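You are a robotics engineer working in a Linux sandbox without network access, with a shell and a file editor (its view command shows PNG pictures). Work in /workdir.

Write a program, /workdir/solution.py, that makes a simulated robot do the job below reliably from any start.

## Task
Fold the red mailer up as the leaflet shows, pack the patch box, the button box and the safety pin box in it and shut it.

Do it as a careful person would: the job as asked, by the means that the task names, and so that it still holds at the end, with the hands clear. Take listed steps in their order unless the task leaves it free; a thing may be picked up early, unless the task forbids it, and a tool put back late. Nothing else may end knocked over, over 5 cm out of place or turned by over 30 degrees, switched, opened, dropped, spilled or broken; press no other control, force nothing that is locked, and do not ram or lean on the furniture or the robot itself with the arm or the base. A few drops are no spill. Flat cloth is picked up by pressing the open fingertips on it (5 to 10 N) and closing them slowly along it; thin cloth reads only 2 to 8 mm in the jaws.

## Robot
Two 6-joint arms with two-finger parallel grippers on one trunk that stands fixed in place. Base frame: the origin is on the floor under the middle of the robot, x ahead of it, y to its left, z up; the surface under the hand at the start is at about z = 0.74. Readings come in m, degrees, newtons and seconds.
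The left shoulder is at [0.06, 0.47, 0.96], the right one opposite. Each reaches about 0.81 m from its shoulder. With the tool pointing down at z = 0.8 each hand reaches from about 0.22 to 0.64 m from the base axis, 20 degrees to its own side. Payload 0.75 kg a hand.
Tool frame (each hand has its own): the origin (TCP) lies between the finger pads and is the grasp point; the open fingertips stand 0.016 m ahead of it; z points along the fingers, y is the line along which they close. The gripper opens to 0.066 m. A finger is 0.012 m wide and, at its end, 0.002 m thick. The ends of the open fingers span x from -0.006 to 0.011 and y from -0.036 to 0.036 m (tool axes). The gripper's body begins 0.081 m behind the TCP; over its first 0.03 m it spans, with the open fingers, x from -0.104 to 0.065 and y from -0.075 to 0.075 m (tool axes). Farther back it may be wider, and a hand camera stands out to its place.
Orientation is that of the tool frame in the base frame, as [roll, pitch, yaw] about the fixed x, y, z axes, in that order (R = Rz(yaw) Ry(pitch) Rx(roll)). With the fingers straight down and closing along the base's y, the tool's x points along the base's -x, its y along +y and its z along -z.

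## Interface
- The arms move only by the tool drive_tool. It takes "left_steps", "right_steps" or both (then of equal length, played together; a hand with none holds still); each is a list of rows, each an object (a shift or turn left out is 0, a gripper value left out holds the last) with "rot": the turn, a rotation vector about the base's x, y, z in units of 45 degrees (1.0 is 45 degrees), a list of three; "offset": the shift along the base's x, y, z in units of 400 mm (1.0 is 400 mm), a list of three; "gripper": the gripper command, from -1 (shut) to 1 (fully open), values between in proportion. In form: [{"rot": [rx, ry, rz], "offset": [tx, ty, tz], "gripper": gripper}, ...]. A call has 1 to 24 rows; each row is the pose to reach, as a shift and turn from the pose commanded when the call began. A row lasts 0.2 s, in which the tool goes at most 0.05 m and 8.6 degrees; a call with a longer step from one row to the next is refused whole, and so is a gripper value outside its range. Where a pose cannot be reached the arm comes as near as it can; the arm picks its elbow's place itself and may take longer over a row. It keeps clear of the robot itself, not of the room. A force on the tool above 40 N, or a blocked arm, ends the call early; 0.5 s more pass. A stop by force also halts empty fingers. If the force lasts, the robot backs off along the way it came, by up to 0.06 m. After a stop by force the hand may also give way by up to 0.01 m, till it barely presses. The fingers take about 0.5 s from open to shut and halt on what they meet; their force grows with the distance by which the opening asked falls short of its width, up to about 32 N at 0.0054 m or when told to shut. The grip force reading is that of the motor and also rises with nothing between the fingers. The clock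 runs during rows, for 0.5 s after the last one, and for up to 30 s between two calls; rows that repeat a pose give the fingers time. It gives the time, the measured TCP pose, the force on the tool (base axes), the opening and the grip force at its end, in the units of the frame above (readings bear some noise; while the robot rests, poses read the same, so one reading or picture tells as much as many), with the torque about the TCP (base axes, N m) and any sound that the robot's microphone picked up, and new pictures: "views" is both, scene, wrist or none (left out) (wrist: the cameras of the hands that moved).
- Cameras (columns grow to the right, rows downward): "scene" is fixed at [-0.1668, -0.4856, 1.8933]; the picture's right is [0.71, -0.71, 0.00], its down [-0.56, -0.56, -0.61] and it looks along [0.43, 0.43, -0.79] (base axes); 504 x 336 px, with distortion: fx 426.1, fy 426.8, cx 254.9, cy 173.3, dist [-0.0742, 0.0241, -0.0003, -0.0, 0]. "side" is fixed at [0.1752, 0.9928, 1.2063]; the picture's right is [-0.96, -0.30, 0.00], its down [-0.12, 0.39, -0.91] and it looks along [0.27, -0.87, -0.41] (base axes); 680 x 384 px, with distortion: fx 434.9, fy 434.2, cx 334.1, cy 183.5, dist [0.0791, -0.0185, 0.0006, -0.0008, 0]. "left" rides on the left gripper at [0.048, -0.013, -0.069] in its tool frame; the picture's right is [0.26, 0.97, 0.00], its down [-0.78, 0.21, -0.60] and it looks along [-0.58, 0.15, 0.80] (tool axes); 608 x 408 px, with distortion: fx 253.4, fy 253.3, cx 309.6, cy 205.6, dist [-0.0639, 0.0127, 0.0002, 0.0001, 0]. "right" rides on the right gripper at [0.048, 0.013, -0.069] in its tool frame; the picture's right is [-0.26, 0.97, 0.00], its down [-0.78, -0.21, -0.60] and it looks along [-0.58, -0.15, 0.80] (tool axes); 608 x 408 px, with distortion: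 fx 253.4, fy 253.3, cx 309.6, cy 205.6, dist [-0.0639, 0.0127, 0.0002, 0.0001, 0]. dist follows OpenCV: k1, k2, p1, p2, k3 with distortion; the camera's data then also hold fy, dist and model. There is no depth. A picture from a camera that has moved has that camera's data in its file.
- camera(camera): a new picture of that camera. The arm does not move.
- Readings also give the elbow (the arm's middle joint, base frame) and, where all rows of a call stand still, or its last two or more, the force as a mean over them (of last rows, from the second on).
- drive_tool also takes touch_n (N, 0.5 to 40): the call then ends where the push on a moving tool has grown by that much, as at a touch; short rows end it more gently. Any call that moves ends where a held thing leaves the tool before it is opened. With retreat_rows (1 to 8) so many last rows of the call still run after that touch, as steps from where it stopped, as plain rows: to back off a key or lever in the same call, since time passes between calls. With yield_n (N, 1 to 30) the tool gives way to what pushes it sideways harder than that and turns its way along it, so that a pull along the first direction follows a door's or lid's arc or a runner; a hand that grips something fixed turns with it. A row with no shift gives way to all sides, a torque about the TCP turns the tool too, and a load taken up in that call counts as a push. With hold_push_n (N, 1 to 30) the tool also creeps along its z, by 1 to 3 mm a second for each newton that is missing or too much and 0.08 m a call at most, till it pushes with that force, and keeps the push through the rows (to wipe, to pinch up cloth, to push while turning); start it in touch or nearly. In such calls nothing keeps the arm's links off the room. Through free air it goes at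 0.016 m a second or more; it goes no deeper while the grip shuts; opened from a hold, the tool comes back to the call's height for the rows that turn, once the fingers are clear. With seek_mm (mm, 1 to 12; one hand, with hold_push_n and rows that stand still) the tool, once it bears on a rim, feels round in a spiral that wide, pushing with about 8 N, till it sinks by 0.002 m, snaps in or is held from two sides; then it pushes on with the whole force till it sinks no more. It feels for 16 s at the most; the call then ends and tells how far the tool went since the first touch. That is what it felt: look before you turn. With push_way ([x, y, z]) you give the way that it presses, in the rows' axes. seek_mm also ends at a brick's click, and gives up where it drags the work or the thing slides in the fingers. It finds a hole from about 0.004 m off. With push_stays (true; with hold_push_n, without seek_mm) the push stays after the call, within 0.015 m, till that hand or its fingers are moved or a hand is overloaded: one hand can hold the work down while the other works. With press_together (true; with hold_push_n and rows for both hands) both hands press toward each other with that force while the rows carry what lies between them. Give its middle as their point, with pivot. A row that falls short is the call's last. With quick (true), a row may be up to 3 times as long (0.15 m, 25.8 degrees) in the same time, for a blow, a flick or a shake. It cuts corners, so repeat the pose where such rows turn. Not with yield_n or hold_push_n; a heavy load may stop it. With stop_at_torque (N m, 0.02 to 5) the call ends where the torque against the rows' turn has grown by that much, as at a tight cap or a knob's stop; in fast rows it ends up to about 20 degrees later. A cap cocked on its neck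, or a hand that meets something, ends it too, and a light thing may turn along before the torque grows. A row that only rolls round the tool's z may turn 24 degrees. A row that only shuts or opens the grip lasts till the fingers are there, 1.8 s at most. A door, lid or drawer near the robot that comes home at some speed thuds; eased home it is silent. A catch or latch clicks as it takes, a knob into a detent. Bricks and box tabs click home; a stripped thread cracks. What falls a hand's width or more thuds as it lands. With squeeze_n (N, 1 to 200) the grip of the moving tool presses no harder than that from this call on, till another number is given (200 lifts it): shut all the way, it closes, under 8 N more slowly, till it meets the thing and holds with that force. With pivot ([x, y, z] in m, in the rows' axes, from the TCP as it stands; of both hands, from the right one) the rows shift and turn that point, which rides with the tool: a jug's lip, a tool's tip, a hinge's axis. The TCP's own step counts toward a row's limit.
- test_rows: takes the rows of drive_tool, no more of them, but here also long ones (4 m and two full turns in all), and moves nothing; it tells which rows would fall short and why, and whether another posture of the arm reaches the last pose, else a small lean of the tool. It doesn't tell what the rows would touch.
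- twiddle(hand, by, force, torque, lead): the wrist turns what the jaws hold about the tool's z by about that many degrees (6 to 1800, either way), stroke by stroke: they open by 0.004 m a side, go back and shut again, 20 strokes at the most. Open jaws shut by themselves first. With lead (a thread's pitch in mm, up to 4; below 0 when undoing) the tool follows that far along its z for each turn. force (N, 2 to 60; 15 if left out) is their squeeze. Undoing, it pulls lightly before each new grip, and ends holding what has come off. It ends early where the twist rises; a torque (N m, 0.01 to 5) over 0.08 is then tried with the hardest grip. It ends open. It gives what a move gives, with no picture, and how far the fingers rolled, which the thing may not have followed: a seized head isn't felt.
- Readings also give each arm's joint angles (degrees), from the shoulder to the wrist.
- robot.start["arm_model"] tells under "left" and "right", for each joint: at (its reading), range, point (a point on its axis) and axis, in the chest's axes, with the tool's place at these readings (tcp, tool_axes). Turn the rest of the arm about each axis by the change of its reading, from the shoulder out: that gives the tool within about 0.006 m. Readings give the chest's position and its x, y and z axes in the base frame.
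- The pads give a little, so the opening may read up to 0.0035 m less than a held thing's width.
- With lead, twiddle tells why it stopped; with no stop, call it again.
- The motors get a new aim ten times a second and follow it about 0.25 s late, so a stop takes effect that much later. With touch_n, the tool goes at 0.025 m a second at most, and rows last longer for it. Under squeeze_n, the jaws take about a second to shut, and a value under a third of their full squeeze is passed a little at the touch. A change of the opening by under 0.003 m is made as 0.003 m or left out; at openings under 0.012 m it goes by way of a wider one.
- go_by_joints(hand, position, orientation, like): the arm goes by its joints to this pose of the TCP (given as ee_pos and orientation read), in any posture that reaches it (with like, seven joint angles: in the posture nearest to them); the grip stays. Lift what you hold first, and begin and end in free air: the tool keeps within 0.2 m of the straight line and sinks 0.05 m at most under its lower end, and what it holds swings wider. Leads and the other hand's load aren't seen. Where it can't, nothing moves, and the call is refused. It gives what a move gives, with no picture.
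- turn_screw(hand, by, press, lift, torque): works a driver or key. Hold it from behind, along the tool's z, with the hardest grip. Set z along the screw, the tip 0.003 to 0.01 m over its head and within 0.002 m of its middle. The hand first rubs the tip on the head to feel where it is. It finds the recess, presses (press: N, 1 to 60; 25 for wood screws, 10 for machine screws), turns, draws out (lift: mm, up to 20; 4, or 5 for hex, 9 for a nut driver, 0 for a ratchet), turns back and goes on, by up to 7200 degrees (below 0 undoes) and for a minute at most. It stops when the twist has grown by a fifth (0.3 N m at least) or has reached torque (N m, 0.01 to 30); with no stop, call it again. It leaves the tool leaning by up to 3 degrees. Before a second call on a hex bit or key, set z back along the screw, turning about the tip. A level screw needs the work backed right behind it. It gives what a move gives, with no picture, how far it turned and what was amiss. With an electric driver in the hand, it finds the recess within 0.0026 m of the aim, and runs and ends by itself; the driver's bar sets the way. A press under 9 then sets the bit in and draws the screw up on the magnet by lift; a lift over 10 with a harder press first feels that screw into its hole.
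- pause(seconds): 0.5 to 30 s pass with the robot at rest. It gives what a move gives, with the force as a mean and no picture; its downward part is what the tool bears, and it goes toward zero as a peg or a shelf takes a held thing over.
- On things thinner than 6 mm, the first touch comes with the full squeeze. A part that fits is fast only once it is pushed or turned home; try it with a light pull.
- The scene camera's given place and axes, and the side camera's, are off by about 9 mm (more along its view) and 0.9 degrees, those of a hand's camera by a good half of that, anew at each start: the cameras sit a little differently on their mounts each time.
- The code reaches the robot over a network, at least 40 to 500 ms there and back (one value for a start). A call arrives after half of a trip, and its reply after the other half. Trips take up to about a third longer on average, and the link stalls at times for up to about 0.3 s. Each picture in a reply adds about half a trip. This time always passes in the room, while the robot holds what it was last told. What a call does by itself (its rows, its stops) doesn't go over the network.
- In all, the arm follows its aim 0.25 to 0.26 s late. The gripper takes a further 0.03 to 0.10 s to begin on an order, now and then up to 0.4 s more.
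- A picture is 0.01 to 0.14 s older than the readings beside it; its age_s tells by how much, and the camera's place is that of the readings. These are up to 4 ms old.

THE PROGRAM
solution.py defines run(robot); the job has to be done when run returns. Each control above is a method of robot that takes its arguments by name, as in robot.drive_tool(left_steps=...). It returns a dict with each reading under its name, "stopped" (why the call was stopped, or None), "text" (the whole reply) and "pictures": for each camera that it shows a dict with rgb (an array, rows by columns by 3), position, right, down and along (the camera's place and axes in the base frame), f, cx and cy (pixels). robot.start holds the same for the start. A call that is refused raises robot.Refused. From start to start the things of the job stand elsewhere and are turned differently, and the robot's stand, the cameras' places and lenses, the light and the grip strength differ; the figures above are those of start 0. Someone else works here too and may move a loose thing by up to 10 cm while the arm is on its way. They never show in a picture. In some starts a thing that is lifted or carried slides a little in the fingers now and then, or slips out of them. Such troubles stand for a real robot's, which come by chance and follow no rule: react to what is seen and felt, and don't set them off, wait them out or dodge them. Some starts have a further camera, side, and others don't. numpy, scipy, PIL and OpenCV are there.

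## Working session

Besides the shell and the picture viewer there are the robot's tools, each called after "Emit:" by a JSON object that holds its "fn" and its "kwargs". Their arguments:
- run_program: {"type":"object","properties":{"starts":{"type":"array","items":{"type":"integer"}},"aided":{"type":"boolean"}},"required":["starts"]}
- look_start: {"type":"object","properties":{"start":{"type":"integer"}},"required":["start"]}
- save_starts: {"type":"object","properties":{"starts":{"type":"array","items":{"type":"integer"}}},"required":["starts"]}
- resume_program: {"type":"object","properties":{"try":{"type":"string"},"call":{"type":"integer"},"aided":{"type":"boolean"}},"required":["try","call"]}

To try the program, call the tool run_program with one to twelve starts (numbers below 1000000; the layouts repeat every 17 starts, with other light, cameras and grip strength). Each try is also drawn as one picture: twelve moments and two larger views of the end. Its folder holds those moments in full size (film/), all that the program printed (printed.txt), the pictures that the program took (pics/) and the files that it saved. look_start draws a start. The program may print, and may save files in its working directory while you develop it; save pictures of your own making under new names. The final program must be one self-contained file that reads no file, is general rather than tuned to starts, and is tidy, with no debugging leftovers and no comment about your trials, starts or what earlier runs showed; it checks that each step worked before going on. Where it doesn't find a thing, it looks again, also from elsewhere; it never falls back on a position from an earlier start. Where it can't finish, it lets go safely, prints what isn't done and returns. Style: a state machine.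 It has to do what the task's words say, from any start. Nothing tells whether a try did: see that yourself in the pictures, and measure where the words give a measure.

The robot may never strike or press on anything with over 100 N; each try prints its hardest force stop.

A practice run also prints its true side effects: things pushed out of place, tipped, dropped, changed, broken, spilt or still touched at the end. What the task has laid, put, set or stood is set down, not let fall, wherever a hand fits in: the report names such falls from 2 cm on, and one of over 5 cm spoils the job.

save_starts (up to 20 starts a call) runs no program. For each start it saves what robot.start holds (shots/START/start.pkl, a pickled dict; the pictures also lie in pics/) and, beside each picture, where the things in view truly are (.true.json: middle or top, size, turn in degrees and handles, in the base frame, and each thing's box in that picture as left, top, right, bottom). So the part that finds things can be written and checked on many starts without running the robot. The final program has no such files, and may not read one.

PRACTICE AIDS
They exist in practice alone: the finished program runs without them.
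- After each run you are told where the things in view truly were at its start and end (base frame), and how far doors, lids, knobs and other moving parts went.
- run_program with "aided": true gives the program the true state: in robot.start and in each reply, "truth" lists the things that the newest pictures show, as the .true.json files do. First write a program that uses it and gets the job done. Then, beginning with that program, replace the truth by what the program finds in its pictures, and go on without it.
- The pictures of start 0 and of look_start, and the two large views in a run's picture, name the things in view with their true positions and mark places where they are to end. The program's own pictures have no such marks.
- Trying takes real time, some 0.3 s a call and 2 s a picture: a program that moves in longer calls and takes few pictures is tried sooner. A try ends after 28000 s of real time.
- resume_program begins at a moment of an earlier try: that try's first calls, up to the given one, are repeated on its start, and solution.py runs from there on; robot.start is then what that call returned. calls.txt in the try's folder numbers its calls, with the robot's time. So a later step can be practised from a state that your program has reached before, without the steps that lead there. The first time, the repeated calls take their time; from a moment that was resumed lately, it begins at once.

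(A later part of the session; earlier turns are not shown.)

```bash
cd /workdir && cat src/a_geometry.py src/c_arm.py
```

```text
"""Folds a roll-end mailer, packs three small boxes into it and shuts it.

Lengths are in metres and angles in degrees, except in the mailer's own frame, which is in
millimetres: X from the front wall toward the lid, Y to the left, Z up from the table.
"""
import collections
import copy
import itertools
import math
import re

import cv2
import numpy as np
from scipy.optimize import least_squares
from scipy.spatial.transform import Rotation

A = np.array
EX, EY, EZ = np.eye(3)
TABLE = 0.74
CARD = 0.003
CELL = 0.004
GRID = np.stack(np.meshgrid(np.arange(0.15, 0.9, CELL), np.arange(-0.6, 0.8, CELL), indexing='ij'), -1)


class Trouble(Exception):
    """A step did not work and cannot be put right."""


class Stopped(Exception):
    """A move of this arm ended early."""

    def __init__(self, arm, why):
        super().__init__(why)
        self.arm = arm


def unit(v):
    v = A(v, float)
    return v / np.linalg.norm(v)


def rotm(v):
    return cv2.Rodrigues(A(v, float))[0]


def rotv(R):
    return Rotation.from_matrix(R).as_rotvec()


def rot(axis, deg):
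    return rotm(unit(axis) * math.radians(deg))


def rz(deg):
    return rot(EZ, deg)


def cosd(a):
    return math.cos(math.radians(a))


def sind(a):
    return math.sin(math.radians(a))


def wrap(a, period=360):
    return (a + period / 2) % period - period / 2


def turn_between(R0, R1):
    return math.degrees(np.linalg.norm(rotv(R1 @ R0.T)))


def aim(azimuth, tilt, roll=0):
    """Axes of a hand whose fingers lean by tilt from straight down toward azimuth.

    With no roll the fingers lie side by side and the hand's camera is beneath them; a roll of 90
    puts one finger under the other and the camera on the left."""
    return rz(azimuth) @ rot(EY, -tilt) @ np.diag([-1.0, 1.0, -1.0]) @ rz(roll)


def arc(cx, cy, r, a0, a1):
    return [(cx + r * cosd(a), cy + r * sind(a)) for a in np.linspace(a0, a1, 5)]


def make_panels():
    """name: (parent, point on the crease, its axis, outline), all as the blank lies flat."""
    panels = {}

    def add(name, parent, pivot, axis, outline):
        poly = A(outline, float) / 1000
        if cv2.contourArea(poly.astype('float32'), True) < 0:
            poly = poly[::-1]
        panels[name] = (parent, A([*pivot, 1.5]) / 1000, A(axis, float), poly)

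    add('base', None, (0, 0), EZ, [(-59, -98.3), (59, -98.3), (59, 98.3), (-59, 98.3)])
    add('front', 'base', (-59, 0), EY,
        [(-59, -95), (-59, 95), (-132, 95)] + arc(-132, 0, 10, 90, -90) + [(-132, -95)])
    add('back', 'base', (59, 0), -EY, [(59, -95), (59, 95), (132.2, 95), (132.2, -95)])
    add('lid', 'back', (132.2, 0), -EY, [(132.2, -87.2), (132.2, 87.2), (247, 87.2), (247, -87.2)])
    add('tuck', 'lid', (247, 0), -EY,
        [(247, -82.3), (247, 82.3)] + arc(294.7, 64.3, 18, 90, 0) + arc(294.7, -64.3, 18, 0, -90))
    ear = [(62, 95), (130, 95), (127.5, 125), (114, 149.8), (62, 149.8)]
    wing = [(134, 87.2), (239.5, 87.2), (217, 151), (183, 151), (170, 142), (159.7, 133),
            (147.7, 119.4), (138.3, 104)]
    for side, s in (('l', 1), ('r', -1)):
        for name, parent, y, k, outline in (
                ('fe', 'front', 95, -1, ear), ('be', 'back', 95, 1, ear), ('w', 'lid', 87.2, 1, wing),
                ('o', 'base', 98.3, 1, [(-60.2, 98.3), (60.2, 98.3), (60.2, 171.3), (-60.2, 171.3)]),
                ('t', side + 'o', 171.3, 1, [(-57, 171.3), (57, 171.3), (57, 178.2), (-57, 178.2)]),
                ('i', side + 't', 178.2, 1, [(-56, 178.2), (56, 178.2), (53.2, 248.5), (-53.2, 248.5)])):
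            add(side + name, parent, (0, s * y), s * EX, [(k * u, s * v) for u, v in outline])
    return panels


PANELS = make_panels()


def panel_frames(angles):
    """name: (R, t), which take a panel from the flat blank to its place at these crease angles."""
    frames = {}
    for name, (parent, pivot, axis, _) in PANELS.items():
        if parent is None:
            frames[name] = (np.eye(3), np.zeros(3))
        else:
            R = rot(axis, angles.get(name, 0.0))
            Rp, tp = frames[parent]
            frames[name] = (Rp @ R, tp + Rp @ (pivot - R @ pivot))
    return frames


def on(panel, point, angles):
    """Where a point of the flat blank comes to lie when it goes with this panel."""
    R, t = panel_frames(angles)[panel]
    return R @ A(point, float) + t * 1000


class Place:
    """Where the mailer's base lies on the table."""

    def __init__(self, x, y, yaw):
        self.x, self.y, self.yaw = x, y, yaw
        self.R, self.t = rz(yaw), A([x, y, TABLE])

    def at(self, *mm):
        return self.t + self.R @ np.ravel(mm) / 1000

    def local(self, p):
        return (A(p) - self.t) @ self.R * 1000

    def toward(self, other, share, turn=None):
        return Place(*(self.t + (other.t - self.t) * share)[:2],
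                     self.yaw + wrap(other.yaw - self.yaw) * (share if turn is None else turn))

    def near(self, other, metres, degrees):
        return np.linalg.norm(self.t - other.t) < metres and abs(wrap(self.yaw - other.yaw)) < degrees


PLAY = A([0.19, 0.47, 0.42, 0.2, 0.21, 0.22])
PLAY_PER_LOAD = A([0, 0.09, 0, 0, 0, 0])
SAG_PER_LOAD = A([0, 0.205, 0.09, 0.68, 0.38, 0])
GIVE = A([0.44, 0.2, 0.2, 0.7, 0.42, 2.0])
TIP_IN_TOOL = A([0.0045, 0, 0.016])
UPPER_ARM, FOREARM, HAND = A([0.05955, 0, 0.3]), 0.3, 0.1997
OPEN = 0.066


def flipped(q):
    """The joint angles that give the same pose with the wrist bent the other way."""
    return wrap(q * [1, 1, 1, 1, -1, 1] + [0, 0, 0, 180, 0, 180])


class SceneCamera:
    """The fixed camera and the correction found for its place."""

    side, slack, blur = 'scene', (0.0012, 0.0006), (3e-4, 2e-4)
    doubts = A([0.01] * 3 + [0.015] * 3)

    def __init__(self, start):
        view = View(start['pictures']['scene'])
        self.given = self.t, self.R = view.t, view.R
        self.sights = []

    def adjust(self, v):
        self.t, self.R = self.given[0] + v[:3], rotm(v[3:]) @ self.given[1]

    def camera(self, q=None):
        return self.t, self.R


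class Arm:
    """One arm: its kinematics, the corrections found for them, its readings and its last command.

    The tip frame has the tool's axes and lies midway between the very ends of the fingers."""

    slack, blur = (0.0007, 0.003), (3e-4, 1e-3)
    doubts = A([0.7, 0.7, 0.8, 2.0, 2.0, 4.0] + [0.002] * 3 + [0.005] * 3 + [0.01] * 3)

    def __init__(self, side, start):
        self.side, self.s = side, 1 if side == 'left' else -1
        model = start['arm_model'][side]
        self.shoulder = A(model['point'][1]) + A(start['chest position']).round(3)
        self.limits = np.delete(A(model['range']), 2, 0)
        self.offsets, self.shift = np.zeros(6), np.zeros(3)
        self.read(start)
        view = View(start['pictures'][side])
        p, R = self.forward(self.q)
        self.lens_R, self.lens_t = R.T @ view.R, R.T @ (view.t - p)
        self.lens_given = self.lens_R, self.lens_t
        self.tip_R, self.tip_t = self.lens_R.T, self.lens_R.T @ (TIP_IN_TOOL - self.lens_t)
        self.grip, self.push = OPEN, np.zeros(3)
        self.command, self.aim, self.way, self.trim = (p, R), self.q.copy(), np.zeros(6), np.zeros(6)
        self.goal = self.tip()
        self.sights, self.finger_fits = [], []

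    def adjust(self, v):
        self.offsets, self.shift = v[:6], v[6:9]
        self.lens_t, self.lens_R = self.lens_given[1] + v[9:12], rotm(v[12:]) @ self.lens_given[0]

    def chain(self, q):
        R1 = rz(-self.s * q[0])
        R2 = R1 @ rot(EY, q[1])
        R3 = R2 @ rot(EY, q[2])
        R4 = R3 @ rz(-self.s * q[3])
        R = R4 @ rot(EY, q[4]) @ rz(-self.s * q[5])
        elbow = self.shoulder + R2 @ UPPER_ARM
        wrist = elbow + R3[:, 2] * FOREARM
        axes = A([-self.s * EZ, R1[:, 1], R1[:, 1], -self.s * R3[:, 2], R4[:, 1], -self.s * R[:, 2]])
        return A([self.shoulder, self.shoulder, elbow, wrist, wrist, wrist]), axes, wrist + R[:, 2] * HAND, R

    def forward(self, q):
        return self.chain(q)[2:]

    def jacobian(self, q):
        points, axes, p, _ = self.chain(q)
        return np.vstack([np.cross(axes, p - points).T, axes.T]) * math.radians(1)

    def inverse(self, p, R, like=None):
        """Joint angles for a pose of the tool: with the wrist bent down, or nearest to the angles `like`."""
        w = p - R[:, 2] * HAND - self.shoulder
        a, b, d = np.linalg.norm(UPPER_ARM), FOREARM, np.linalg.norm(w)
        if d > a + b:
            return None
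        azimuth = math.degrees(math.atan2(w[1], w[0]))
        upper = math.degrees(math.acos(w[2] / d) - math.acos((a * a + d * d - b * b) / (2 * a * d)))
        bend = 180 - math.degrees(math.acos((a * a + b * b - d * d) / (2 * a * b)))
        kink = math.degrees(math.atan2(UPPER_ARM[0], UPPER_ARM[2]))
        M = (rz(azimuth) @ rot(EY, upper + bend)).T @ R
        wrist = np.degrees([math.atan2(M[1, 2], M[0, 2]), math.acos(np.clip(M[2, 2], -1, 1)),
                            math.atan2(M[2, 1], -M[2, 0])])
        q = A([-self.s * azimuth, upper - kink, bend + kink,
               -self.s * wrist[0], wrist[1], -self.s * wrist[2]])
        if like is None:
            return q
        ways = [like + wrap(v - like) for v in (q, flipped(q))]
        return min(ways, key=lambda v: abs(v - like).sum())

    def read(self, reply):
        """Takes in a reply; the joint angles are sharpened by the finer reading of the tool's pose."""
        q = np.delete(A(reply[self.side + '_joint angles'], float), 2)
        seen = Rotation.from_euler('xyz', reply[self.side + '_orientation'], degrees=True).as_matrix()
        p, R = self.forward(q)
        weight = np.repeat([1 / 1e-4, 1 / 7e-4], 3)
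        J = self.jacobian(q) * weight[:, None]
        miss = np.append(A(reply[self.side + '_ee_pos']) - p, rotv(seen @ R.T)) * weight
        self.q = q + np.linalg.solve(J.T @ J + np.eye(6) / 0.04 ** 2, J.T @ miss)
        self.width = reply[self.side + '_width']
        self.force = A(reply[self.side + '_contact_force'])

    def camera(self, q=None):
        p, R = self.forward((self.q if q is None else q) + self.offsets)
        return p + self.shift + R @ self.lens_t, R @ self.lens_R

    def tip(self, q=None):
        p, R = self.camera(q)
        return p + R @ self.tip_t, R @ self.tip_R

    def solve(self, p, R, like=None):
        """The joint readings at which the tip frame truly has this pose, or None."""
        tool = R @ self.tip_R.T @ self.lens_R.T
        q = self.inverse(p - R @ self.tip_R.T @ self.tip_t - tool @ self.lens_t - self.shift, tool, like)
        if q is None:
            return None
        q = q - self.offsets
        return q if np.all(q > self.limits[:, 0] + 2) and np.all(q < self.limits[:, 1] - 1.5) else None

    def loads(self, q):
        """The torques that the arm's own weight puts on its joints."""
        points, axes, p, R = self.chain(q)
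        shoulder, elbow, wrist = points[1:4]
        masses = ((0.8, shoulder + (elbow - shoulder) * 0.7), (0.32, elbow + (wrist - elbow) * 0.35),
                  (0.42, elbow + (wrist - elbow) * 0.85), (0.115, wrist + R[:, 2] * 0.045),
                  (0.6, p + R @ A([-0.02, 0, -0.1])))
        return A([sum(axes[j] @ np.cross(c - points[j], -9.81 * m * EZ) for m, c in masses[max(j - 1, 0):])
                  for j in range(6)])

    def give(self, q, push):
        """How far the soft joints must be commanded beyond q for the fingertips to push with this force."""
        points, axes, p, R = self.chain(q)
        return GIVE * (np.cross(axes, p + R @ TIP_IN_TOOL - points) @ push)

    def lead(self, q):
        """The tool pose to command so that the joints, which sag and trail by their friction, come to q."""
        change = q - self.aim
        moves = abs(change) > 0.04
        self.trim = np.where(moves & (change * self.way < 0), 0, self.trim)
        self.way = np.where(moves, np.sign(change), self.way)
        self.aim = np.where(moves, q, self.aim)
        load = self.loads(q)
        return self.forward(q + (PLAY + PLAY_PER_LOAD * abs(load)) * self.way - SAG_PER_LOAD * load + self.trim)

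    def correct(self):
        """Has the next command take out what the joints of a hand in free air are still short of."""
        q = self.solve(*self.goal, self.aim)
        miss = q - self.q
        off = abs(miss) > 0.07
        self.trim = np.where(off, np.where(miss * self.way > 0, self.trim + miss, 0), self.trim)
        self.way, self.aim = np.where(off, np.sign(miss), self.way), q

    def reaches(self, poses):
        """Whether the hand can go through these poses in turn, away from its limits, the stand and the leaflet."""
        q = None
        for p, R, *_ in poses:
            q = self.solve(p, R, q)
            if q is None or q[1] > 64 or q[2] < 28 or abs(q[4]) < 12 or abs(q[5]) > 166:
                return False
            x, _, z = (p + HAND_POINTS @ R.T).T
            if np.any((x < 0.2) & (z < 0.845)) or np.any(x > 0.61 + 0.3 * (z - TABLE)):
                return False
        return True

    def find_fingers(self, view):
        """Finds where the fingertips lie before the hand's camera."""
        fit = fit_pose(view, self.tip_R, self.tip_t, lambda eye: finger_edges(self.width), finger_on_light,
                       (40, 25, 12, 6, 3), (0.005, 0.01))
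        if fit and fit['hits'] > 55:
            self.finger_fits.append(np.append(fit['t'], rotv(fit['R'] @ self.lens_given[0])))
            usual = np.median(self.finger_fits, 0)
            self.tip_R, self.tip_t = rotm(usual[3:]) @ self.lens_given[0].T, usual[:3]
            self.goal = self.tip(self.aim)


def calibrate(eyes, places):
    """Fits joint offsets, camera mounts and the blank's places to all sights of the flat blank.

    Gives the places and by how much the sights still disagree."""
    cuts = np.cumsum([len(eye.doubts) for eye in eyes])

    def apply(x):
        *own, rest = np.split(x, cuts)
        for eye, v in zip(eyes, own):
            eye.adjust(v * eye.doubts)
        return [Place(p.x + v[0] / 100, p.y + v[1] / 100, p.yaw + v[2]) for p, v in zip(places, rest.reshape(-1, 3))]

    def misses(x):
        moved, out = apply(x), [x[:cuts[-1]], x[cuts[-1]:] / 10]
        for eye in eyes:
            for q, index, fit, root in eye.sights:
                t, R = eye.camera(q)
                dR = R.T @ moved[index].R @ fit['R'].T
                out.append(root @ np.append(R.T @ (moved[index].t - t) - dR @ fit['t'], rotv(dR)))
        return np.concatenate(out)

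    best = least_squares(misses, np.zeros(cuts[-1] + 3 * len(places)), loss='soft_l1', f_scale=2, max_nfev=12)
    return apply(best.x), math.sqrt(np.mean(best.fun[len(best.x):] ** 2))


def sight(eye, q, view, place, index):
    """Notes how this camera sees the flat blank, for the calibration."""
    fit = fit_blank(view, place)
    if fit:
        spread = np.linalg.inv(fit['info']) * 0.8 ** 2 + np.diag(np.repeat(eye.blur, 3) ** 2)
        eye.sights.append((q, index, fit, np.linalg.cholesky(np.linalg.inv(spread)).T))
    return fit


def hand_points(gap):
    """Points on the fingers and the body of a hand, in its tip frame."""
    points = [(x, s * (gap * 500 + y), -d) for d in range(0, 98, 6) for s in (1, -1)
              for x in np.linspace(-4.9 - 0.357 * d, 4.9 + 0.205 * d, 5) for y in (0.097 * d, 2.3 + 0.415 * d)]
    for low, high in (((-32, -77, -127), (32, 77, -97)), ((-104, -22, -150), (-30, 22, -97)),
                      ((32, -28, -115), (65, 28, -85))):
        points += itertools.product(*(np.linspace(a, b, (b - a) // 9 + 2) for a, b in zip(low, high)))
    return A(points) / 1000


HAND_POINTS = hand_points(OPEN)


class Rig:
    """Both arms, moved along paths of their true fingertips."""

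    def __init__(self, robot):
        self.robot = robot
        self.left, self.right = Arm('left', robot.start), Arm('right', robot.start)
        self.arms = (self.left, self.right)
        self.clicks = 0

    def take(self, reply):
        for arm in self.arms:
            arm.read(reply)
        self.clicks += sum(line.count('click') for line in reply['text'].split('\n') if 'heard' in line)
        return reply

    def wait(self, seconds):
        self.take(self.robot.pause(seconds=seconds))

    def look(self, *eyes):
        self.wait(0.5)
        views = [View(self.robot.camera(camera=eye.side)['pictures'][eye.side]) for eye in eyes]
        for eye, view in zip(eyes, views):
            (view.t, view.R), view.slack = eye.camera(), eye.slack
        return views

    def move(self, arm, *path, step=0.025, turn=6.0, carrying=False, **options):
        """Goes through waypoints (point, axes, opening, push); None keeps a value, and no push is none."""
        rows, last = [], (*arm.goal, arm.grip, arm.push)
        for leg, point in enumerate(path, 1):
            p0, R0, grip0, push0 = last
            p, R, grip, push = last = [old if new is None else new for new, old in zip((*point, np.zeros(3)), last)]
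            count = math.ceil(max(1, np.linalg.norm(p - p0) / step, turn_between(R0, R) / turn,
                                  np.linalg.norm(push - push0) / 6) - 1e-3)
            shares = np.arange(1, count + 1) / count
            if leg == len(path):
                shares = np.append(shares[:-1], 1 - A([0.45, 0.15, 0]) / count)
            for s in shares:
                pose = p0 + (p - p0) * s, rotm(rotv(R @ R0.T) * s) @ R0
                q = arm.solve(*pose, rows[-1][1] if rows else arm.aim)
                if q is None:
                    raise Stopped(arm, f'the {arm.side} hand cannot reach {pose[0].round(3)}')
                rows.append((pose, q, grip0 + (grip - grip0) * s, push0 + (push - push0) * s))
        first, size = 0, math.ceil(len(rows) / math.ceil(len(rows) / 24))
        while first < len(rows):
            (p0, R0), steps = arm.command, []
            for arm.goal, q, arm.grip, arm.push in rows[first:first + size]:
                arm.command = p, R = self.within_row(arm.command, arm.lead(q + arm.give(q, arm.push)))
                steps.append(dict(offset=((p - p0) / 0.4).tolist(), rot=(rotv(R @ R0.T) / math.radians(45)).tolist(),
                                  gripper=float(np.clip(2 * arm.grip / OPEN - 1, -1, 1))))
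            reply = self.take(self.robot.drive_tool(**{arm.side + '_steps': steps}, **options))
            if not reply['stopped'] and 'short by' not in reply['text']:
                first += size
                continue
            row = re.search(r'row (\d+).*held thing', reply['stopped'] or '')
            self.jump(arm, arm.tip(), arm.q)
            if carrying or not row:
                raise Stopped(arm, reply['stopped'] or f'the {arm.side} hand fell short')
            first = min(first + int(row.group(1)), len(rows) - 1)

    @staticmethod
    def within_row(old, new):
        share = min(1, 0.049 / (np.linalg.norm(new[0] - old[0]) + 1e-9),
                    8.5 / (turn_between(old[1], new[1]) + 1e-9))
        return old[0] + (new[0] - old[0]) * share, rotm(rotv(new[1] @ old[1].T) * share) @ old[1]

    def jump(self, arm, pose, like=None):
        """Goes by the joints through free air; afterwards the commanded pose is known exactly."""
        q = arm.solve(*pose[:2], like)
        if q is None:
            raise Trouble(f'the {arm.side} hand cannot reach {pose[0].round(3)}')
        arm.aim, arm.trim = arm.q.copy(), np.zeros(6)
        arm.command = tool, axes = arm.lead(q)
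        self.take(self.robot.go_by_joints(
            hand=arm.side, position=tool.tolist(), like=np.insert(q, 2, 0).tolist(),
            orientation=Rotation.from_matrix(axes).as_euler('xyz', degrees=True).tolist()))
        arm.goal, arm.push = tuple(pose[:2]), np.zeros(3)

    def settle(self, arm):
        """Takes out what is left of the error of a hand that hangs in free air."""
        for _ in range(3):
            p, R = arm.tip()
            if np.linalg.norm(p - arm.goal[0]) < 0.001 and turn_between(R, arm.goal[1]) < 1.2:
                return
            arm.correct()
            self.move(arm, (None, None, None))
```

```bash
cd /workdir && cat src/b1_vision.py src/b2_models.py
```

```text
class View:
    """A picture with its lens and the place of its camera."""

    def __init__(self, picture):
        self.rgb = picture['rgb'].astype('float32')
        f = picture['f']
        self.K = A([[f, 0, picture['cx']], [0, picture.get('fy', f), picture['cy']], [0, 0, 1]])
        self.dist = A(picture.get('dist', [0] * 5), float)
        u, _, v = np.linalg.svd(np.column_stack([picture[k] for k in ('right', 'down', 'along')]))
        self.R, self.t = u @ v, A(picture['position'], float)
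        self.slack = (0.0007, 0.003)

    def pixel(self, Q):
        """Pixels of points that are given in the camera's frame."""
        z = np.maximum(Q[..., 2], 1e-3)
        x, y = Q[..., 0] / z, Q[..., 1] / z
        k1, k2, p1, p2, k3 = self.dist
        r2 = np.minimum(x * x + y * y, 2.5)
        g = 1 + r2 * (k1 + r2 * (k2 + r2 * k3))
        u = x * g + 2 * p1 * x * y + p2 * (r2 + 2 * x * x)
        v = y * g + p1 * (r2 + 2 * y * y) + 2 * p2 * x * y
        return np.stack([self.K[0, 0] * u + self.K[0, 2], self.K[1, 1] * v + self.K[1, 2]], -1)

    def project(self, P):
        return self.pixel((P - self.t) @ self.R)

    def inside(self, uv, margin=4):
        h, w = self.rgb.shape[:2]
        return ((uv[..., 0] > margin) & (uv[..., 0] < w - 1 - margin)
                & (uv[..., 1] > margin) & (uv[..., 1] < h - 1 - margin))

    def sees(self, P):
        Q = (P - self.t) @ self.R
        return (Q[..., 2] > 0.5 * np.linalg.norm(Q, axis=-1)) & self.inside(self.pixel(Q))

    def sample(self, uv):
        uv = uv.astype('float32')
        return cv2.remap(self.rgb, uv[..., 0], uv[..., 1], cv2.INTER_LINEAR)

    def normals(self, Q, along, outward):
        """Unit normals in the picture of edges that run along `along` through the points Q."""
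        uv = self.pixel(Q)
        d = self.pixel(Q + along * 1e-4) - uv
        n = np.column_stack([d[:, 1], -d[:, 0]]) / (np.linalg.norm(d, axis=1, keepdims=True) + 1e-12)
        return uv, n * np.where(np.sum((self.pixel(Q + outward * 1e-4) - uv) * n, 1) < 0, -1, 1)[:, None]

    def gradients(self, Q, n):
        """How far the pixels move along n when the points Q move by a metre along each axis."""
        uv = self.pixel(Q)
        return np.stack([np.sum((self.pixel(Q + e * 1e-5) - uv) * n, 1) / 1e-5 for e in np.eye(3)], 1)


def excess(c, i, j):
    """By what share the colours c hold more of channel i than of channel j."""
    return (c[..., i] - c[..., j]) / (c[..., i] + c[..., j] + 6)


def redness(c):
    return excess(c, 0, 1)


def is_card(c):
    return (redness(c) > 0.2) & (excess(c, 1, 2) < 0.2)


def is_yellow(c):
    return (excess(c, 1, 2) > 0.3) & (redness(c) > 0) & (redness(c) < 0.24)


def is_blue(c):
    return (excess(c, 2, 0) > 0.1) & (excess(c, 2, 1) > 0.08)


def is_green(c):
    return (redness(c) < -0.21) & (excess(c, 1, 2) > 0.1)


def is_white(c):
    return (c.min(-1) > 0.76 * c.max(-1)) & (c.min(-1) > 80) & (redness(c) > -0.045)


def is_table(c):
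    return (redness(c) < -0.02) & (c[..., 1] > 30) & (c[..., 1] > 0.97 * c[..., 2])


def card_on_table(c):
    """Rates each step of the profiles c as a change from card to table."""
    red, table = redness(c), is_table(c)
    ok = (red[:, :-14] > 0.17) & (red[:, 2:-12] > 0.17) & table[:, 12:-2] & table[:, 14:]
    return np.where(ok, red[:, 5:-9] - red[:, 9:-5], -9), c[..., 0] - c[..., 1]


def card_on_light(c):
    """The same, where the background may also be something as light as the card's red."""
    red, green = redness(c), c[..., 1]
    clear = is_table(c)[:, 12:] | ((red[:, 12:] < 0.05) & (green[:, 12:] > 1.1 * c[:, :-12, 0]))
    ok = (red[:, :-14] > 0.17) & (red[:, 2:-12] > 0.17) & clear[:, :-2] & clear[:, 2:]
    return np.where(ok, red[:, 5:-9] - red[:, 9:-5], -9), c[..., 0] - green


def cut_on_card(c):
    """Rates each step of the profiles c as the middle of a pale cut edge with red card on both sides."""
    red = redness(c)
    sides = np.minimum(red[:, :-14], red[:, 14:])
    middle = (red[:, 6:-8] + red[:, 7:-7] + red[:, 8:-6]) / 3
    dip = np.maximum(np.percentile(red, 70, axis=1, keepdims=True) - 0.03 - red, 0)
    return np.where(sides > 0.25, sides - middle - 0.04, -9), -200 * (np.cumsum(dip, 1) - dip / 2)


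def finger_on_light(c):
    """Rates each step of the profiles c as a change from a dark finger to something lighter."""
    v = c.max(2)
    dark, light = np.maximum(v[:, :-14], v[:, 2:-12]), np.minimum(v[:, 12:-2], v[:, 14:])
    ok = (dark < 70) & (light > 1.6 * dark + 12)
    return np.where(ok, (v[:, 9:-5] - v[:, 5:-9]) / (light + 5) - 0.1, -9), -v


def find_edges(view, uv, n, reach, rate):
    """Looks along the normals n for the edge that `rate` describes; gives its pixels and which are found."""
    steps = np.arange(-reach - 4, reach + 4.01, 0.5)
    score, level = rate(view.sample(uv[:, None] + n[:, None] * steps[None, :, None]))
    score = score - 0.003 * abs(steps[7:-7])
    rows, k = np.arange(len(uv)), score.argmax(1)
    window = level[rows[:, None], k[:, None] + np.arange(15)]
    high, low = window[:, :3].mean(1, keepdims=True), window[:, -3:].mean(1, keepdims=True)
    share = np.clip((window - low) / np.maximum(high - low, 1), -0.2, 1.2)
    found = uv + n * (steps[k + 7] + (share.sum(1) - 7.5) * 0.5)[:, None]
    return found, (score[rows, k] > 0) & view.inside(found)


def fit_pose(view, R, t, edges, rate, reaches, slack):
    """Fits the pose (R, t) of a rigid thing in the camera's frame to its edges in the picture."""
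    R0, t0 = R, t
    for reach in reaches:
        P, along, outward = edges(-R.T @ t)
        Q = P @ R.T + t
        uv, n = view.normals(Q, along @ R.T, outward @ R.T)
        found, good = find_edges(view, uv, n, reach, rate)
        good &= (Q[:, 2] > 0.02) & view.inside(uv)
        if good.sum() < 15:
            return None
        P, n, found = P[good], n[good], found[good]
        for _ in range(6):
            Q = P @ R.T + t
            miss = np.sum((found - view.pixel(Q)) * n, 1)
            G = view.gradients(Q, n)
            J = np.hstack([G, np.cross(Q, G)])
            scale = max(0.5, min(reach / 2, 1.5 * np.median(abs(miss))))
            weight = 1 / (1 + (miss / scale) ** 2)
            info = J.T @ (J * weight[:, None])
            gone = np.append(t - R @ R0.T @ t0, rotv(R @ R0.T))
            prior = (2 * scale / np.repeat(slack, 3)) ** 2
            x = np.linalg.solve(info + np.diag(prior), J.T @ (weight * miss) - prior * gone)
            R, t = rotm(x[3:]) @ R, rotm(x[3:]) @ t + x[:3]
    return dict(R=R, t=t, info=info, hits=int((abs(miss) < 1).sum()), found=len(miss))


def outline_points(gap=0.001):
    """Points round each flat panel: its number, the points, their outward normals and which border on card."""
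    shapes = [(p[3] * 1e4).astype('float32') for p in PANELS.values()]
    found = []
    for part, (name, (_, _, _, poly)) in enumerate(PANELS.items()):
        for a, b in zip(poly, np.roll(poly, -1, 0)):
            length, d = np.linalg.norm(b - a), unit(b - a)
            out, count = A([d[1], -d[0]]), int(length / 0.004) - 1
            for s in np.linspace(0.004, length - 0.004, count) if count > 1 else [length / 2]:
                p = a + d * s
                covered = any(cv2.pointPolygonTest(shape, tuple((p + out * e) * 1e4), False) >= 0
                              for shape in shapes for e in (0.001, gap))
                if not (name in ('li', 'ri') and abs(p[1]) > 0.248 and 0.016 < abs(p[0]) < 0.046):
                    found.append((part, [*p, 0], [*out, 0], covered))
    return [A(column) for column in zip(*found)]


def make_rim():
    _, points, normals, covered = outline_points(0.007)
    return points[~covered], normals[~covered]


RIM, RIM_NORMALS = make_rim()


def blank_edges(eye):
    facing = np.sum((eye - RIM) * RIM_NORMALS, 1) > 0
    return RIM + np.where(facing, CARD / 2, CARD)[:, None] * EZ, np.cross(EZ, RIM_NORMALS), RIM_NORMALS


def fit_blank(view, place):
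    """The pose of the flat blank in the camera's frame, if enough of its outline is seen."""
    fit = fit_pose(view, view.R.T @ place.R, view.R.T @ (place.t - view.t), blank_edges, card_on_table,
                   (40, 25, 14, 8, 4, 3), (0.04, 0.15))
    return fit if fit and fit['hits'] > 70 and fit['hits'] > 0.85 * fit['found'] else None


def finger_edges(width):
    """The edges of both fingertips that the hand's camera sees, in the frame of the tips."""
    points, along, outward = [], [], []
    for s in (1, -1):
        mirror = A([1, s, 1])
        for start, d, steps in (([4.86, 2.29, 0], [0.205, 0.415, -1], np.linspace(3, 25, 12)),
                                ([-4.86, 0, 0], [-0.357, 0.097, -1], np.linspace(3, 25, 12)),
                                ([-4.86, 0, 0], [1, 0, 0], np.linspace(1.5, 8.2, 10))):
            for k in steps:
                p = A(start) + A(d) * k
                points.append((p / 1000 + EY * width / 2) * mirror)
                along.append(A(d) * mirror)
                outward.append(unit(p - [0, 2, -8]) * mirror)
    return A(points), A(along), A(outward)


def fit_shape(views, shape, x, slack, reaches):
    """Fits the parameters x of a jointed shape to its edges in several pictures, which may each be a little off.

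    Gives the parameters, their spread, and for each edge point that was sought its part and if it was hit."""
    start, x, size = A(x, float), A(x, float), len(x)
    views = [copy.copy(view) for view in views]
    slack = np.concatenate([slack, *(np.repeat(view.slack, 3) for view in views)])
    gone = np.zeros(len(slack))
    for reach in reaches:
        Rs, ts = shape.frames(x)
        nudged = [shape.frames(x + e * 1e-4) for e in np.eye(size)]
        dR, dt = A([R - Rs for R, _ in nudged]) / 1e-4, A([t - ts for _, t in nudged]) / 1e-4
        rows, misses, parts, seen = [np.zeros((0, len(slack)))], [[]], [[]], [np.zeros(0, bool)]
        for i, view in enumerate(views):
            pixels = int(np.clip(view.K[0, 0] * reach / np.linalg.norm(ts[0] - view.t), 3, 45))
            for rate, part, P, along, outward in shape.edges(view, Rs, ts):
                if len(P) == 0:
                    continue
                Q = (P - view.t) @ view.R
                uv, n = view.normals(Q, along @ view.R, outward @ view.R)
                found, good = find_edges(view, uv, n, pixels, rate)
                G = view.gradients(Q, n)
                local = np.einsum('nj,njk->nk', P - ts[part], Rs[part])
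                J = np.zeros((len(P), len(slack)))
                J[:, :size] = np.einsum('nj,mnj->nm', G @ view.R.T,
                                        np.einsum('mnjk,nk->mnj', dR[:, part], local) + dt[:, part])
                J[:, size + 6 * i:size + 6 * i + 6] = -np.hstack([G, np.cross(Q, G)])
                rows.append(J[good])
                misses.append(np.sum((found - uv) * n, 1)[good])
                parts.append(part)
                seen.append(good)
        J, miss, step = np.vstack(rows), np.concatenate(misses), np.zeros(len(slack))
        for _ in range(8):
            left = miss - J @ step
            scale = max(0.6, 1.5 * np.median(abs(left))) if len(left) else 1
            weight = 1 / (1 + (left / scale) ** 2) ** 2 / (2 * scale) ** 2
            info = J.T @ (J * weight[:, None]) + np.diag(slack ** -2.0)
            step = np.linalg.solve(info, J.T @ (weight * miss) - gone / slack ** 2)
        gone += step
        x = start + gone[:size]
        for view, v in zip(views, step[size:].reshape(-1, 6)):
            view.t, view.R = view.t + view.R @ v[:3], view.R @ rotm(v[3:])
    hit = np.concatenate(seen)
    hit[hit.copy()] = abs(miss - J @ step) < 1.2
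    return x, np.sqrt(np.diag(np.linalg.inv(info)))[:size], np.concatenate(parts).astype(int), hit


class Mailer:
    """The mailer as a jointed shape; its parameters are x, y, yaw and the angles of all creases."""

    names = list(PANELS)
    hulls = [cv2.convexHull(p[3].astype('float32'))[:, 0].astype(float) for p in PANELS.values()]
    part, points, normals, creased = outline_points()

    def frames(self, x):
        place, frames = Place(*x[:3]), panel_frames(dict(zip(self.names[1:], x[3:]))).values()
        return A([place.R @ R for R, _ in frames]), A([place.t + place.R @ (t + R[:, 2] * CARD / 2) for R, t in frames])

    def depth(self, eye, rays, Rs, ts):
        """How far along each ray the first panel lies."""
        first = np.full(len(rays), np.inf)
        for hull, R, t in zip(self.hulls, Rs, ts):
            origin, way = (eye - t) @ R, rays @ R
            far = -origin[2] / (way[:, 2] + 1e-12)
            out = (np.roll(hull, -1, 0) - hull)[:, ::-1] * [1, -1]
            within = np.all((origin[:2] + way[:, :2] * far[:, None]) @ out.T < np.sum(out * hull, 1), 1)
            first = np.where(within & (far > 0), np.minimum(first, far), first)
        return first

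    def edges(self, view, Rs, ts):
        """The edges in view: those with no card behind them, and cut edges that show as lines on card."""
        R = Rs[self.part]
        P = np.einsum('njk,nk->nj', R, self.points) + ts[self.part]
        out, up = np.einsum('njk,nk->nj', R, self.normals), R[:, :, 2]
        along, ray, far = np.cross(up, out), P - view.t, np.linalg.norm(P - view.t, axis=1)
        across = np.cross(along, ray)
        across *= (np.sign(np.sum(across * out, 1)) / np.linalg.norm(across, axis=1))[:, None]
        pixel, band = far / view.K[0, 0], CARD * abs(np.sum(across * up, 1))
        facing = (np.sum(ray * out, 1) < 0) & ~self.creased
        inner, here, close, outer = (self.depth(view.t, ray + across * (gap + k * pixel)[:, None], Rs, ts) * far - far
                                     for gap, k in ((0, -3), (-0.0002, 0), (0.0006, 0), (CARD / 2, 2.5)))
        outer = np.minimum(close, outer)
        shown = (here > -0.003) & np.isfinite(inner) & view.sees(P)
        rim = shown & np.isinf(outer)
        line = shown & facing & (outer > 0.008) & ~rim & (band > 0.5 * pixel) & (band < 6.5 * pixel)
        edge = P + across * np.where(self.creased, CARD / 2, band * np.where(facing, -0.1, 0.5))[:, None]
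        return [(card_on_light, self.part[rim], edge[rim], along[rim], across[rim]),
                (cut_on_card, self.part[line], P[line], along[line], across[line])]


def fit_mailer(views, place, angles, loose, far=0.012):
    """The mailer's place and crease angles as the pictures show them; loose: how far each angle may be off."""
    shape = Mailer()
    creases = shape.names[1:]
    x, spread, part, hit = fit_shape(
        views, shape, [place.x, place.y, place.yaw] + [angles.get(k, 0) for k in creases],
        [far, far, far * 300] + [loose.get(k, 0.7) for k in creases], (far, far * 0.6, 0.005, 0.003, 0.002))
    return dict(place=Place(*x[:3]), angles=dict(zip(creases, x[3:])), spread=dict(zip(creases, spread[3:])),
                vague=max(spread[0], spread[1], spread[2] / 500), hits=int(hit.sum()), sought=len(hit),
                share={k: (int(hit[part == i].sum()), int((part == i).sum())) for i, k in enumerate(shape.names)})


class Carton:
    """One of the small boxes as a shape; its parameters are its place, its yaw and its pitch."""

    def __init__(self, name, size, paint):
        self.name, self.size, self.paint = name, A(size) / 1000, paint
        self.centre, self.yaw, self.pitch = None, 0.0, 0.0

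    def frames(self, x):
        return A([rz(x[3]) @ rot(EY, x[4])]), A([x[:3]])

    def edges(self, view, Rs, ts):
        """The edges of its silhouette."""
        eye, half, found = (view.t - ts[0]) @ Rs[0], self.size / 2, []
        for i, j, k in ((0, 1, 2), (1, 2, 0), (2, 0, 1)):
            for a, b in ((1, 1), (1, -1), (-1, 1), (-1, -1)):
                if (a * eye[j] > half[j]) != (b * eye[k] > half[k]):
                    out = a * np.eye(3)[j] + b * np.eye(3)[k]
                    for s in np.arange(0.003 - half[i], half[i] - 0.002, 0.003):
                        found.append((out * half + s * np.eye(3)[i], np.eye(3)[i], out))
        P, along, out = (A(column) @ Rs[0].T for column in zip(*found))
        seen = view.sees(P + ts[0])
        return [(self.on_ground, np.zeros(seen.sum(), int), P[seen] + ts[0], along[seen], out[seen])]

    def on_ground(self, c):
        """Rates each step of the profiles c as a change from this box to the table or to card."""
        own = self.paint(c)
        ground, inside = (is_table(c) | is_card(c)) & ~own, own | is_white(c)
        ok = (inside[:, :-14] | inside[:, 2:-12] | inside[:, 4:-10]) & ground[:, 12:-2] & ground[:, 14:]
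        tint = c / (c.sum(2, keepdims=True) + 12)
        score = np.where(ok, abs(tint[:, 5:-9] - tint[:, 9:-5]).sum(2), -9)
        beyond = tint[np.arange(len(c)), score.argmax(1) + 13]
        return score, 500 * abs(tint - beyond[:, None]).sum(2)

    def footprint(self, centre=None, yaw=None, margin=(0, 0)):
        """Points that cover its outline from above."""
        centre, yaw = (self.centre, self.yaw) if centre is None else (centre, yaw)
        x, y = self.size[:2] / 2 + margin
        grid = np.stack(np.meshgrid(np.linspace(-x, x, 9), np.linspace(-y, y, 5), [0]), -1).reshape(-1, 3)
        return centre + grid @ rz(yaw).T

    def covers(self, P, margin=(0, 0)):
        """Which of the points lie over or under it."""
        return np.all(abs((P - self.centre) @ rz(self.yaw))[..., :2] < self.size[:2] / 2 + margin, -1)

    def fit(self, views, centre, yaw, far=0.008, held=False):
        """Takes the pose that the pictures show near the given one, if they show the box there."""
        x, spread, _, hit = fit_shape(views, self, [*centre, yaw, self.pitch if held else 0],
                                      [far, far, far if held else 0.0007, 8, 10 if held else 0.3],
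                                      (far, far * 0.6, 0.003, 0.002))
        if hit.sum() < (20 if held else 35) or max(spread[:2]) > 0.003:
            return False
        self.centre, self.yaw, self.pitch = x[:3], x[3], x[4]
        return True

    def find(self, views, height=0.0):
        """Searches the pictures for it, lying flat at this height over the table."""
        top = TABLE + height + self.size[2]
        own, other = np.zeros((2, *GRID.shape[:2]), 'float32')
        for view in views:
            c = from_above(view, top)
            paint = self.paint(c)
            own += paint
            other += 0.5 * is_white(c) - ((is_table(c) | is_card(c)) & ~paint)
        half = self.size[:2] / 2
        for _ in range(3):
            score, centre, yaw = best_match(own + other, lambda P: np.where(
                np.all(abs(P) < half, -1), 1, -0.5 * np.all(abs(P) < half + 0.012, -1)), 0.07, range(0, 180, 6),
                cv2.blur(own, (9, 9)) > 0.15)
            if centre is None:
                break
            if self.fit(views, [*centre, top - self.size[2] / 2], yaw):
                return True
            own[np.linalg.norm(GRID - centre, axis=2) < 0.05] = 0
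        return False


def from_above(view, height=TABLE):
    """The colours that a picture shows on a level plane, cell by cell; black where it does not see."""
    P = np.dstack([GRID, np.full(GRID.shape[:2], height)])
    steep = view.t[2] - height > 0.4 * np.linalg.norm(P - view.t, axis=2)
    return view.sample(view.project(P)) * (view.sees(P) & steep)[..., None]


def best_match(evidence, template, radius, yaws, allowed=True):
    """The score, the place and the yaw at which a template agrees best with the evidence on the grid."""
    span = np.arange(-round(radius / CELL), round(radius / CELL) + 1) * CELL
    P, best = np.stack(np.meshgrid(span, span, indexing='ij'), -1), (0, None, None)
    for yaw in yaws:
        kernel = template(P @ rz(yaw)[:2, :2]).astype('float32')
        score = cv2.filter2D(evidence.astype('float32'), -1, kernel, borderType=cv2.BORDER_CONSTANT) * allowed
        if score.max() > best[0]:
            best = score.max(), GRID[np.unravel_index(score.argmax(), score.shape)], yaw
    return best


def under_mailer(P, names=PANELS, margin=0.0):
    """Which of the points, given in metres in the mailer's frame, lie on these panels of the flat blank."""
    within = np.zeros(P.shape[:-1], bool)
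    for name, hull in zip(Mailer.names, Mailer.hulls):
        if name in names:
            out = A([unit(d) for d in np.roll(hull, -1, 0) - hull])[:, ::-1] * [1, -1]
            within |= np.all(P[..., :2] @ out.T < np.sum(out * hull, 1) + margin, -1)
    return within


def gap_to_mailer(P, place, angles):
    """How near the points come to any panel."""
    P, gap = place.local(P) / 1000, np.inf
    for hull, (R, t) in zip(Mailer.hulls, panel_frames(angles).values()):
        Q, out = (P - t) @ R, A([unit(d) for d in np.roll(hull, -1, 0) - hull])[:, ::-1] * [1, -1]
        beside = (Q[:, :2] @ out.T - np.sum(out * hull, 1)).max(1)
        gap = min(gap, np.hypot(np.maximum(beside, 0), Q[:, 2] - CARD / 2).min() - CARD / 2)
    return gap


def find_blank(views):
    """Searches the pictures for the flat blank."""
    evidence = sum(is_card(c) * 1.0 - is_table(c) for c in map(from_above, views))
    score, centre, yaw = best_match(evidence, lambda P: under_mailer(P, margin=0.001), 0.33, range(-180, 180, 4))
    return Place(*centre, yaw) if score * CELL ** 2 > 0.04 else None


def bare_table(view):
    """The cells of the grid in which a picture shows the table's own colour."""
    c = cv2.blur(from_above(view), (2, 2))
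    tint, green = c / (c.sum(2, keepdims=True) + 1e-6) - 1 / 3, is_table(c)
    if green.sum() < 500:
        return green & False
    usual = np.median(tint[green], 0)
    return green & (np.linalg.norm(tint - usual, axis=2) < 0.55 * np.linalg.norm(usual))


def cells(grid, P):
    """The values of a grid at these points."""
    i, j = np.moveaxis(np.round((P[..., :2] - GRID[0, 0]) / CELL).astype(int), -1, 0)
    return grid[np.clip(i, 0, grid.shape[0] - 1), np.clip(j, 0, grid.shape[1] - 1)]


def make_cartons():
    return [Carton('patch box', (95, 52, 16), is_yellow), Carton('button box', (70, 46, 16), is_blue),
            Carton('safety pin box', (60, 40, 16), is_green)]
```

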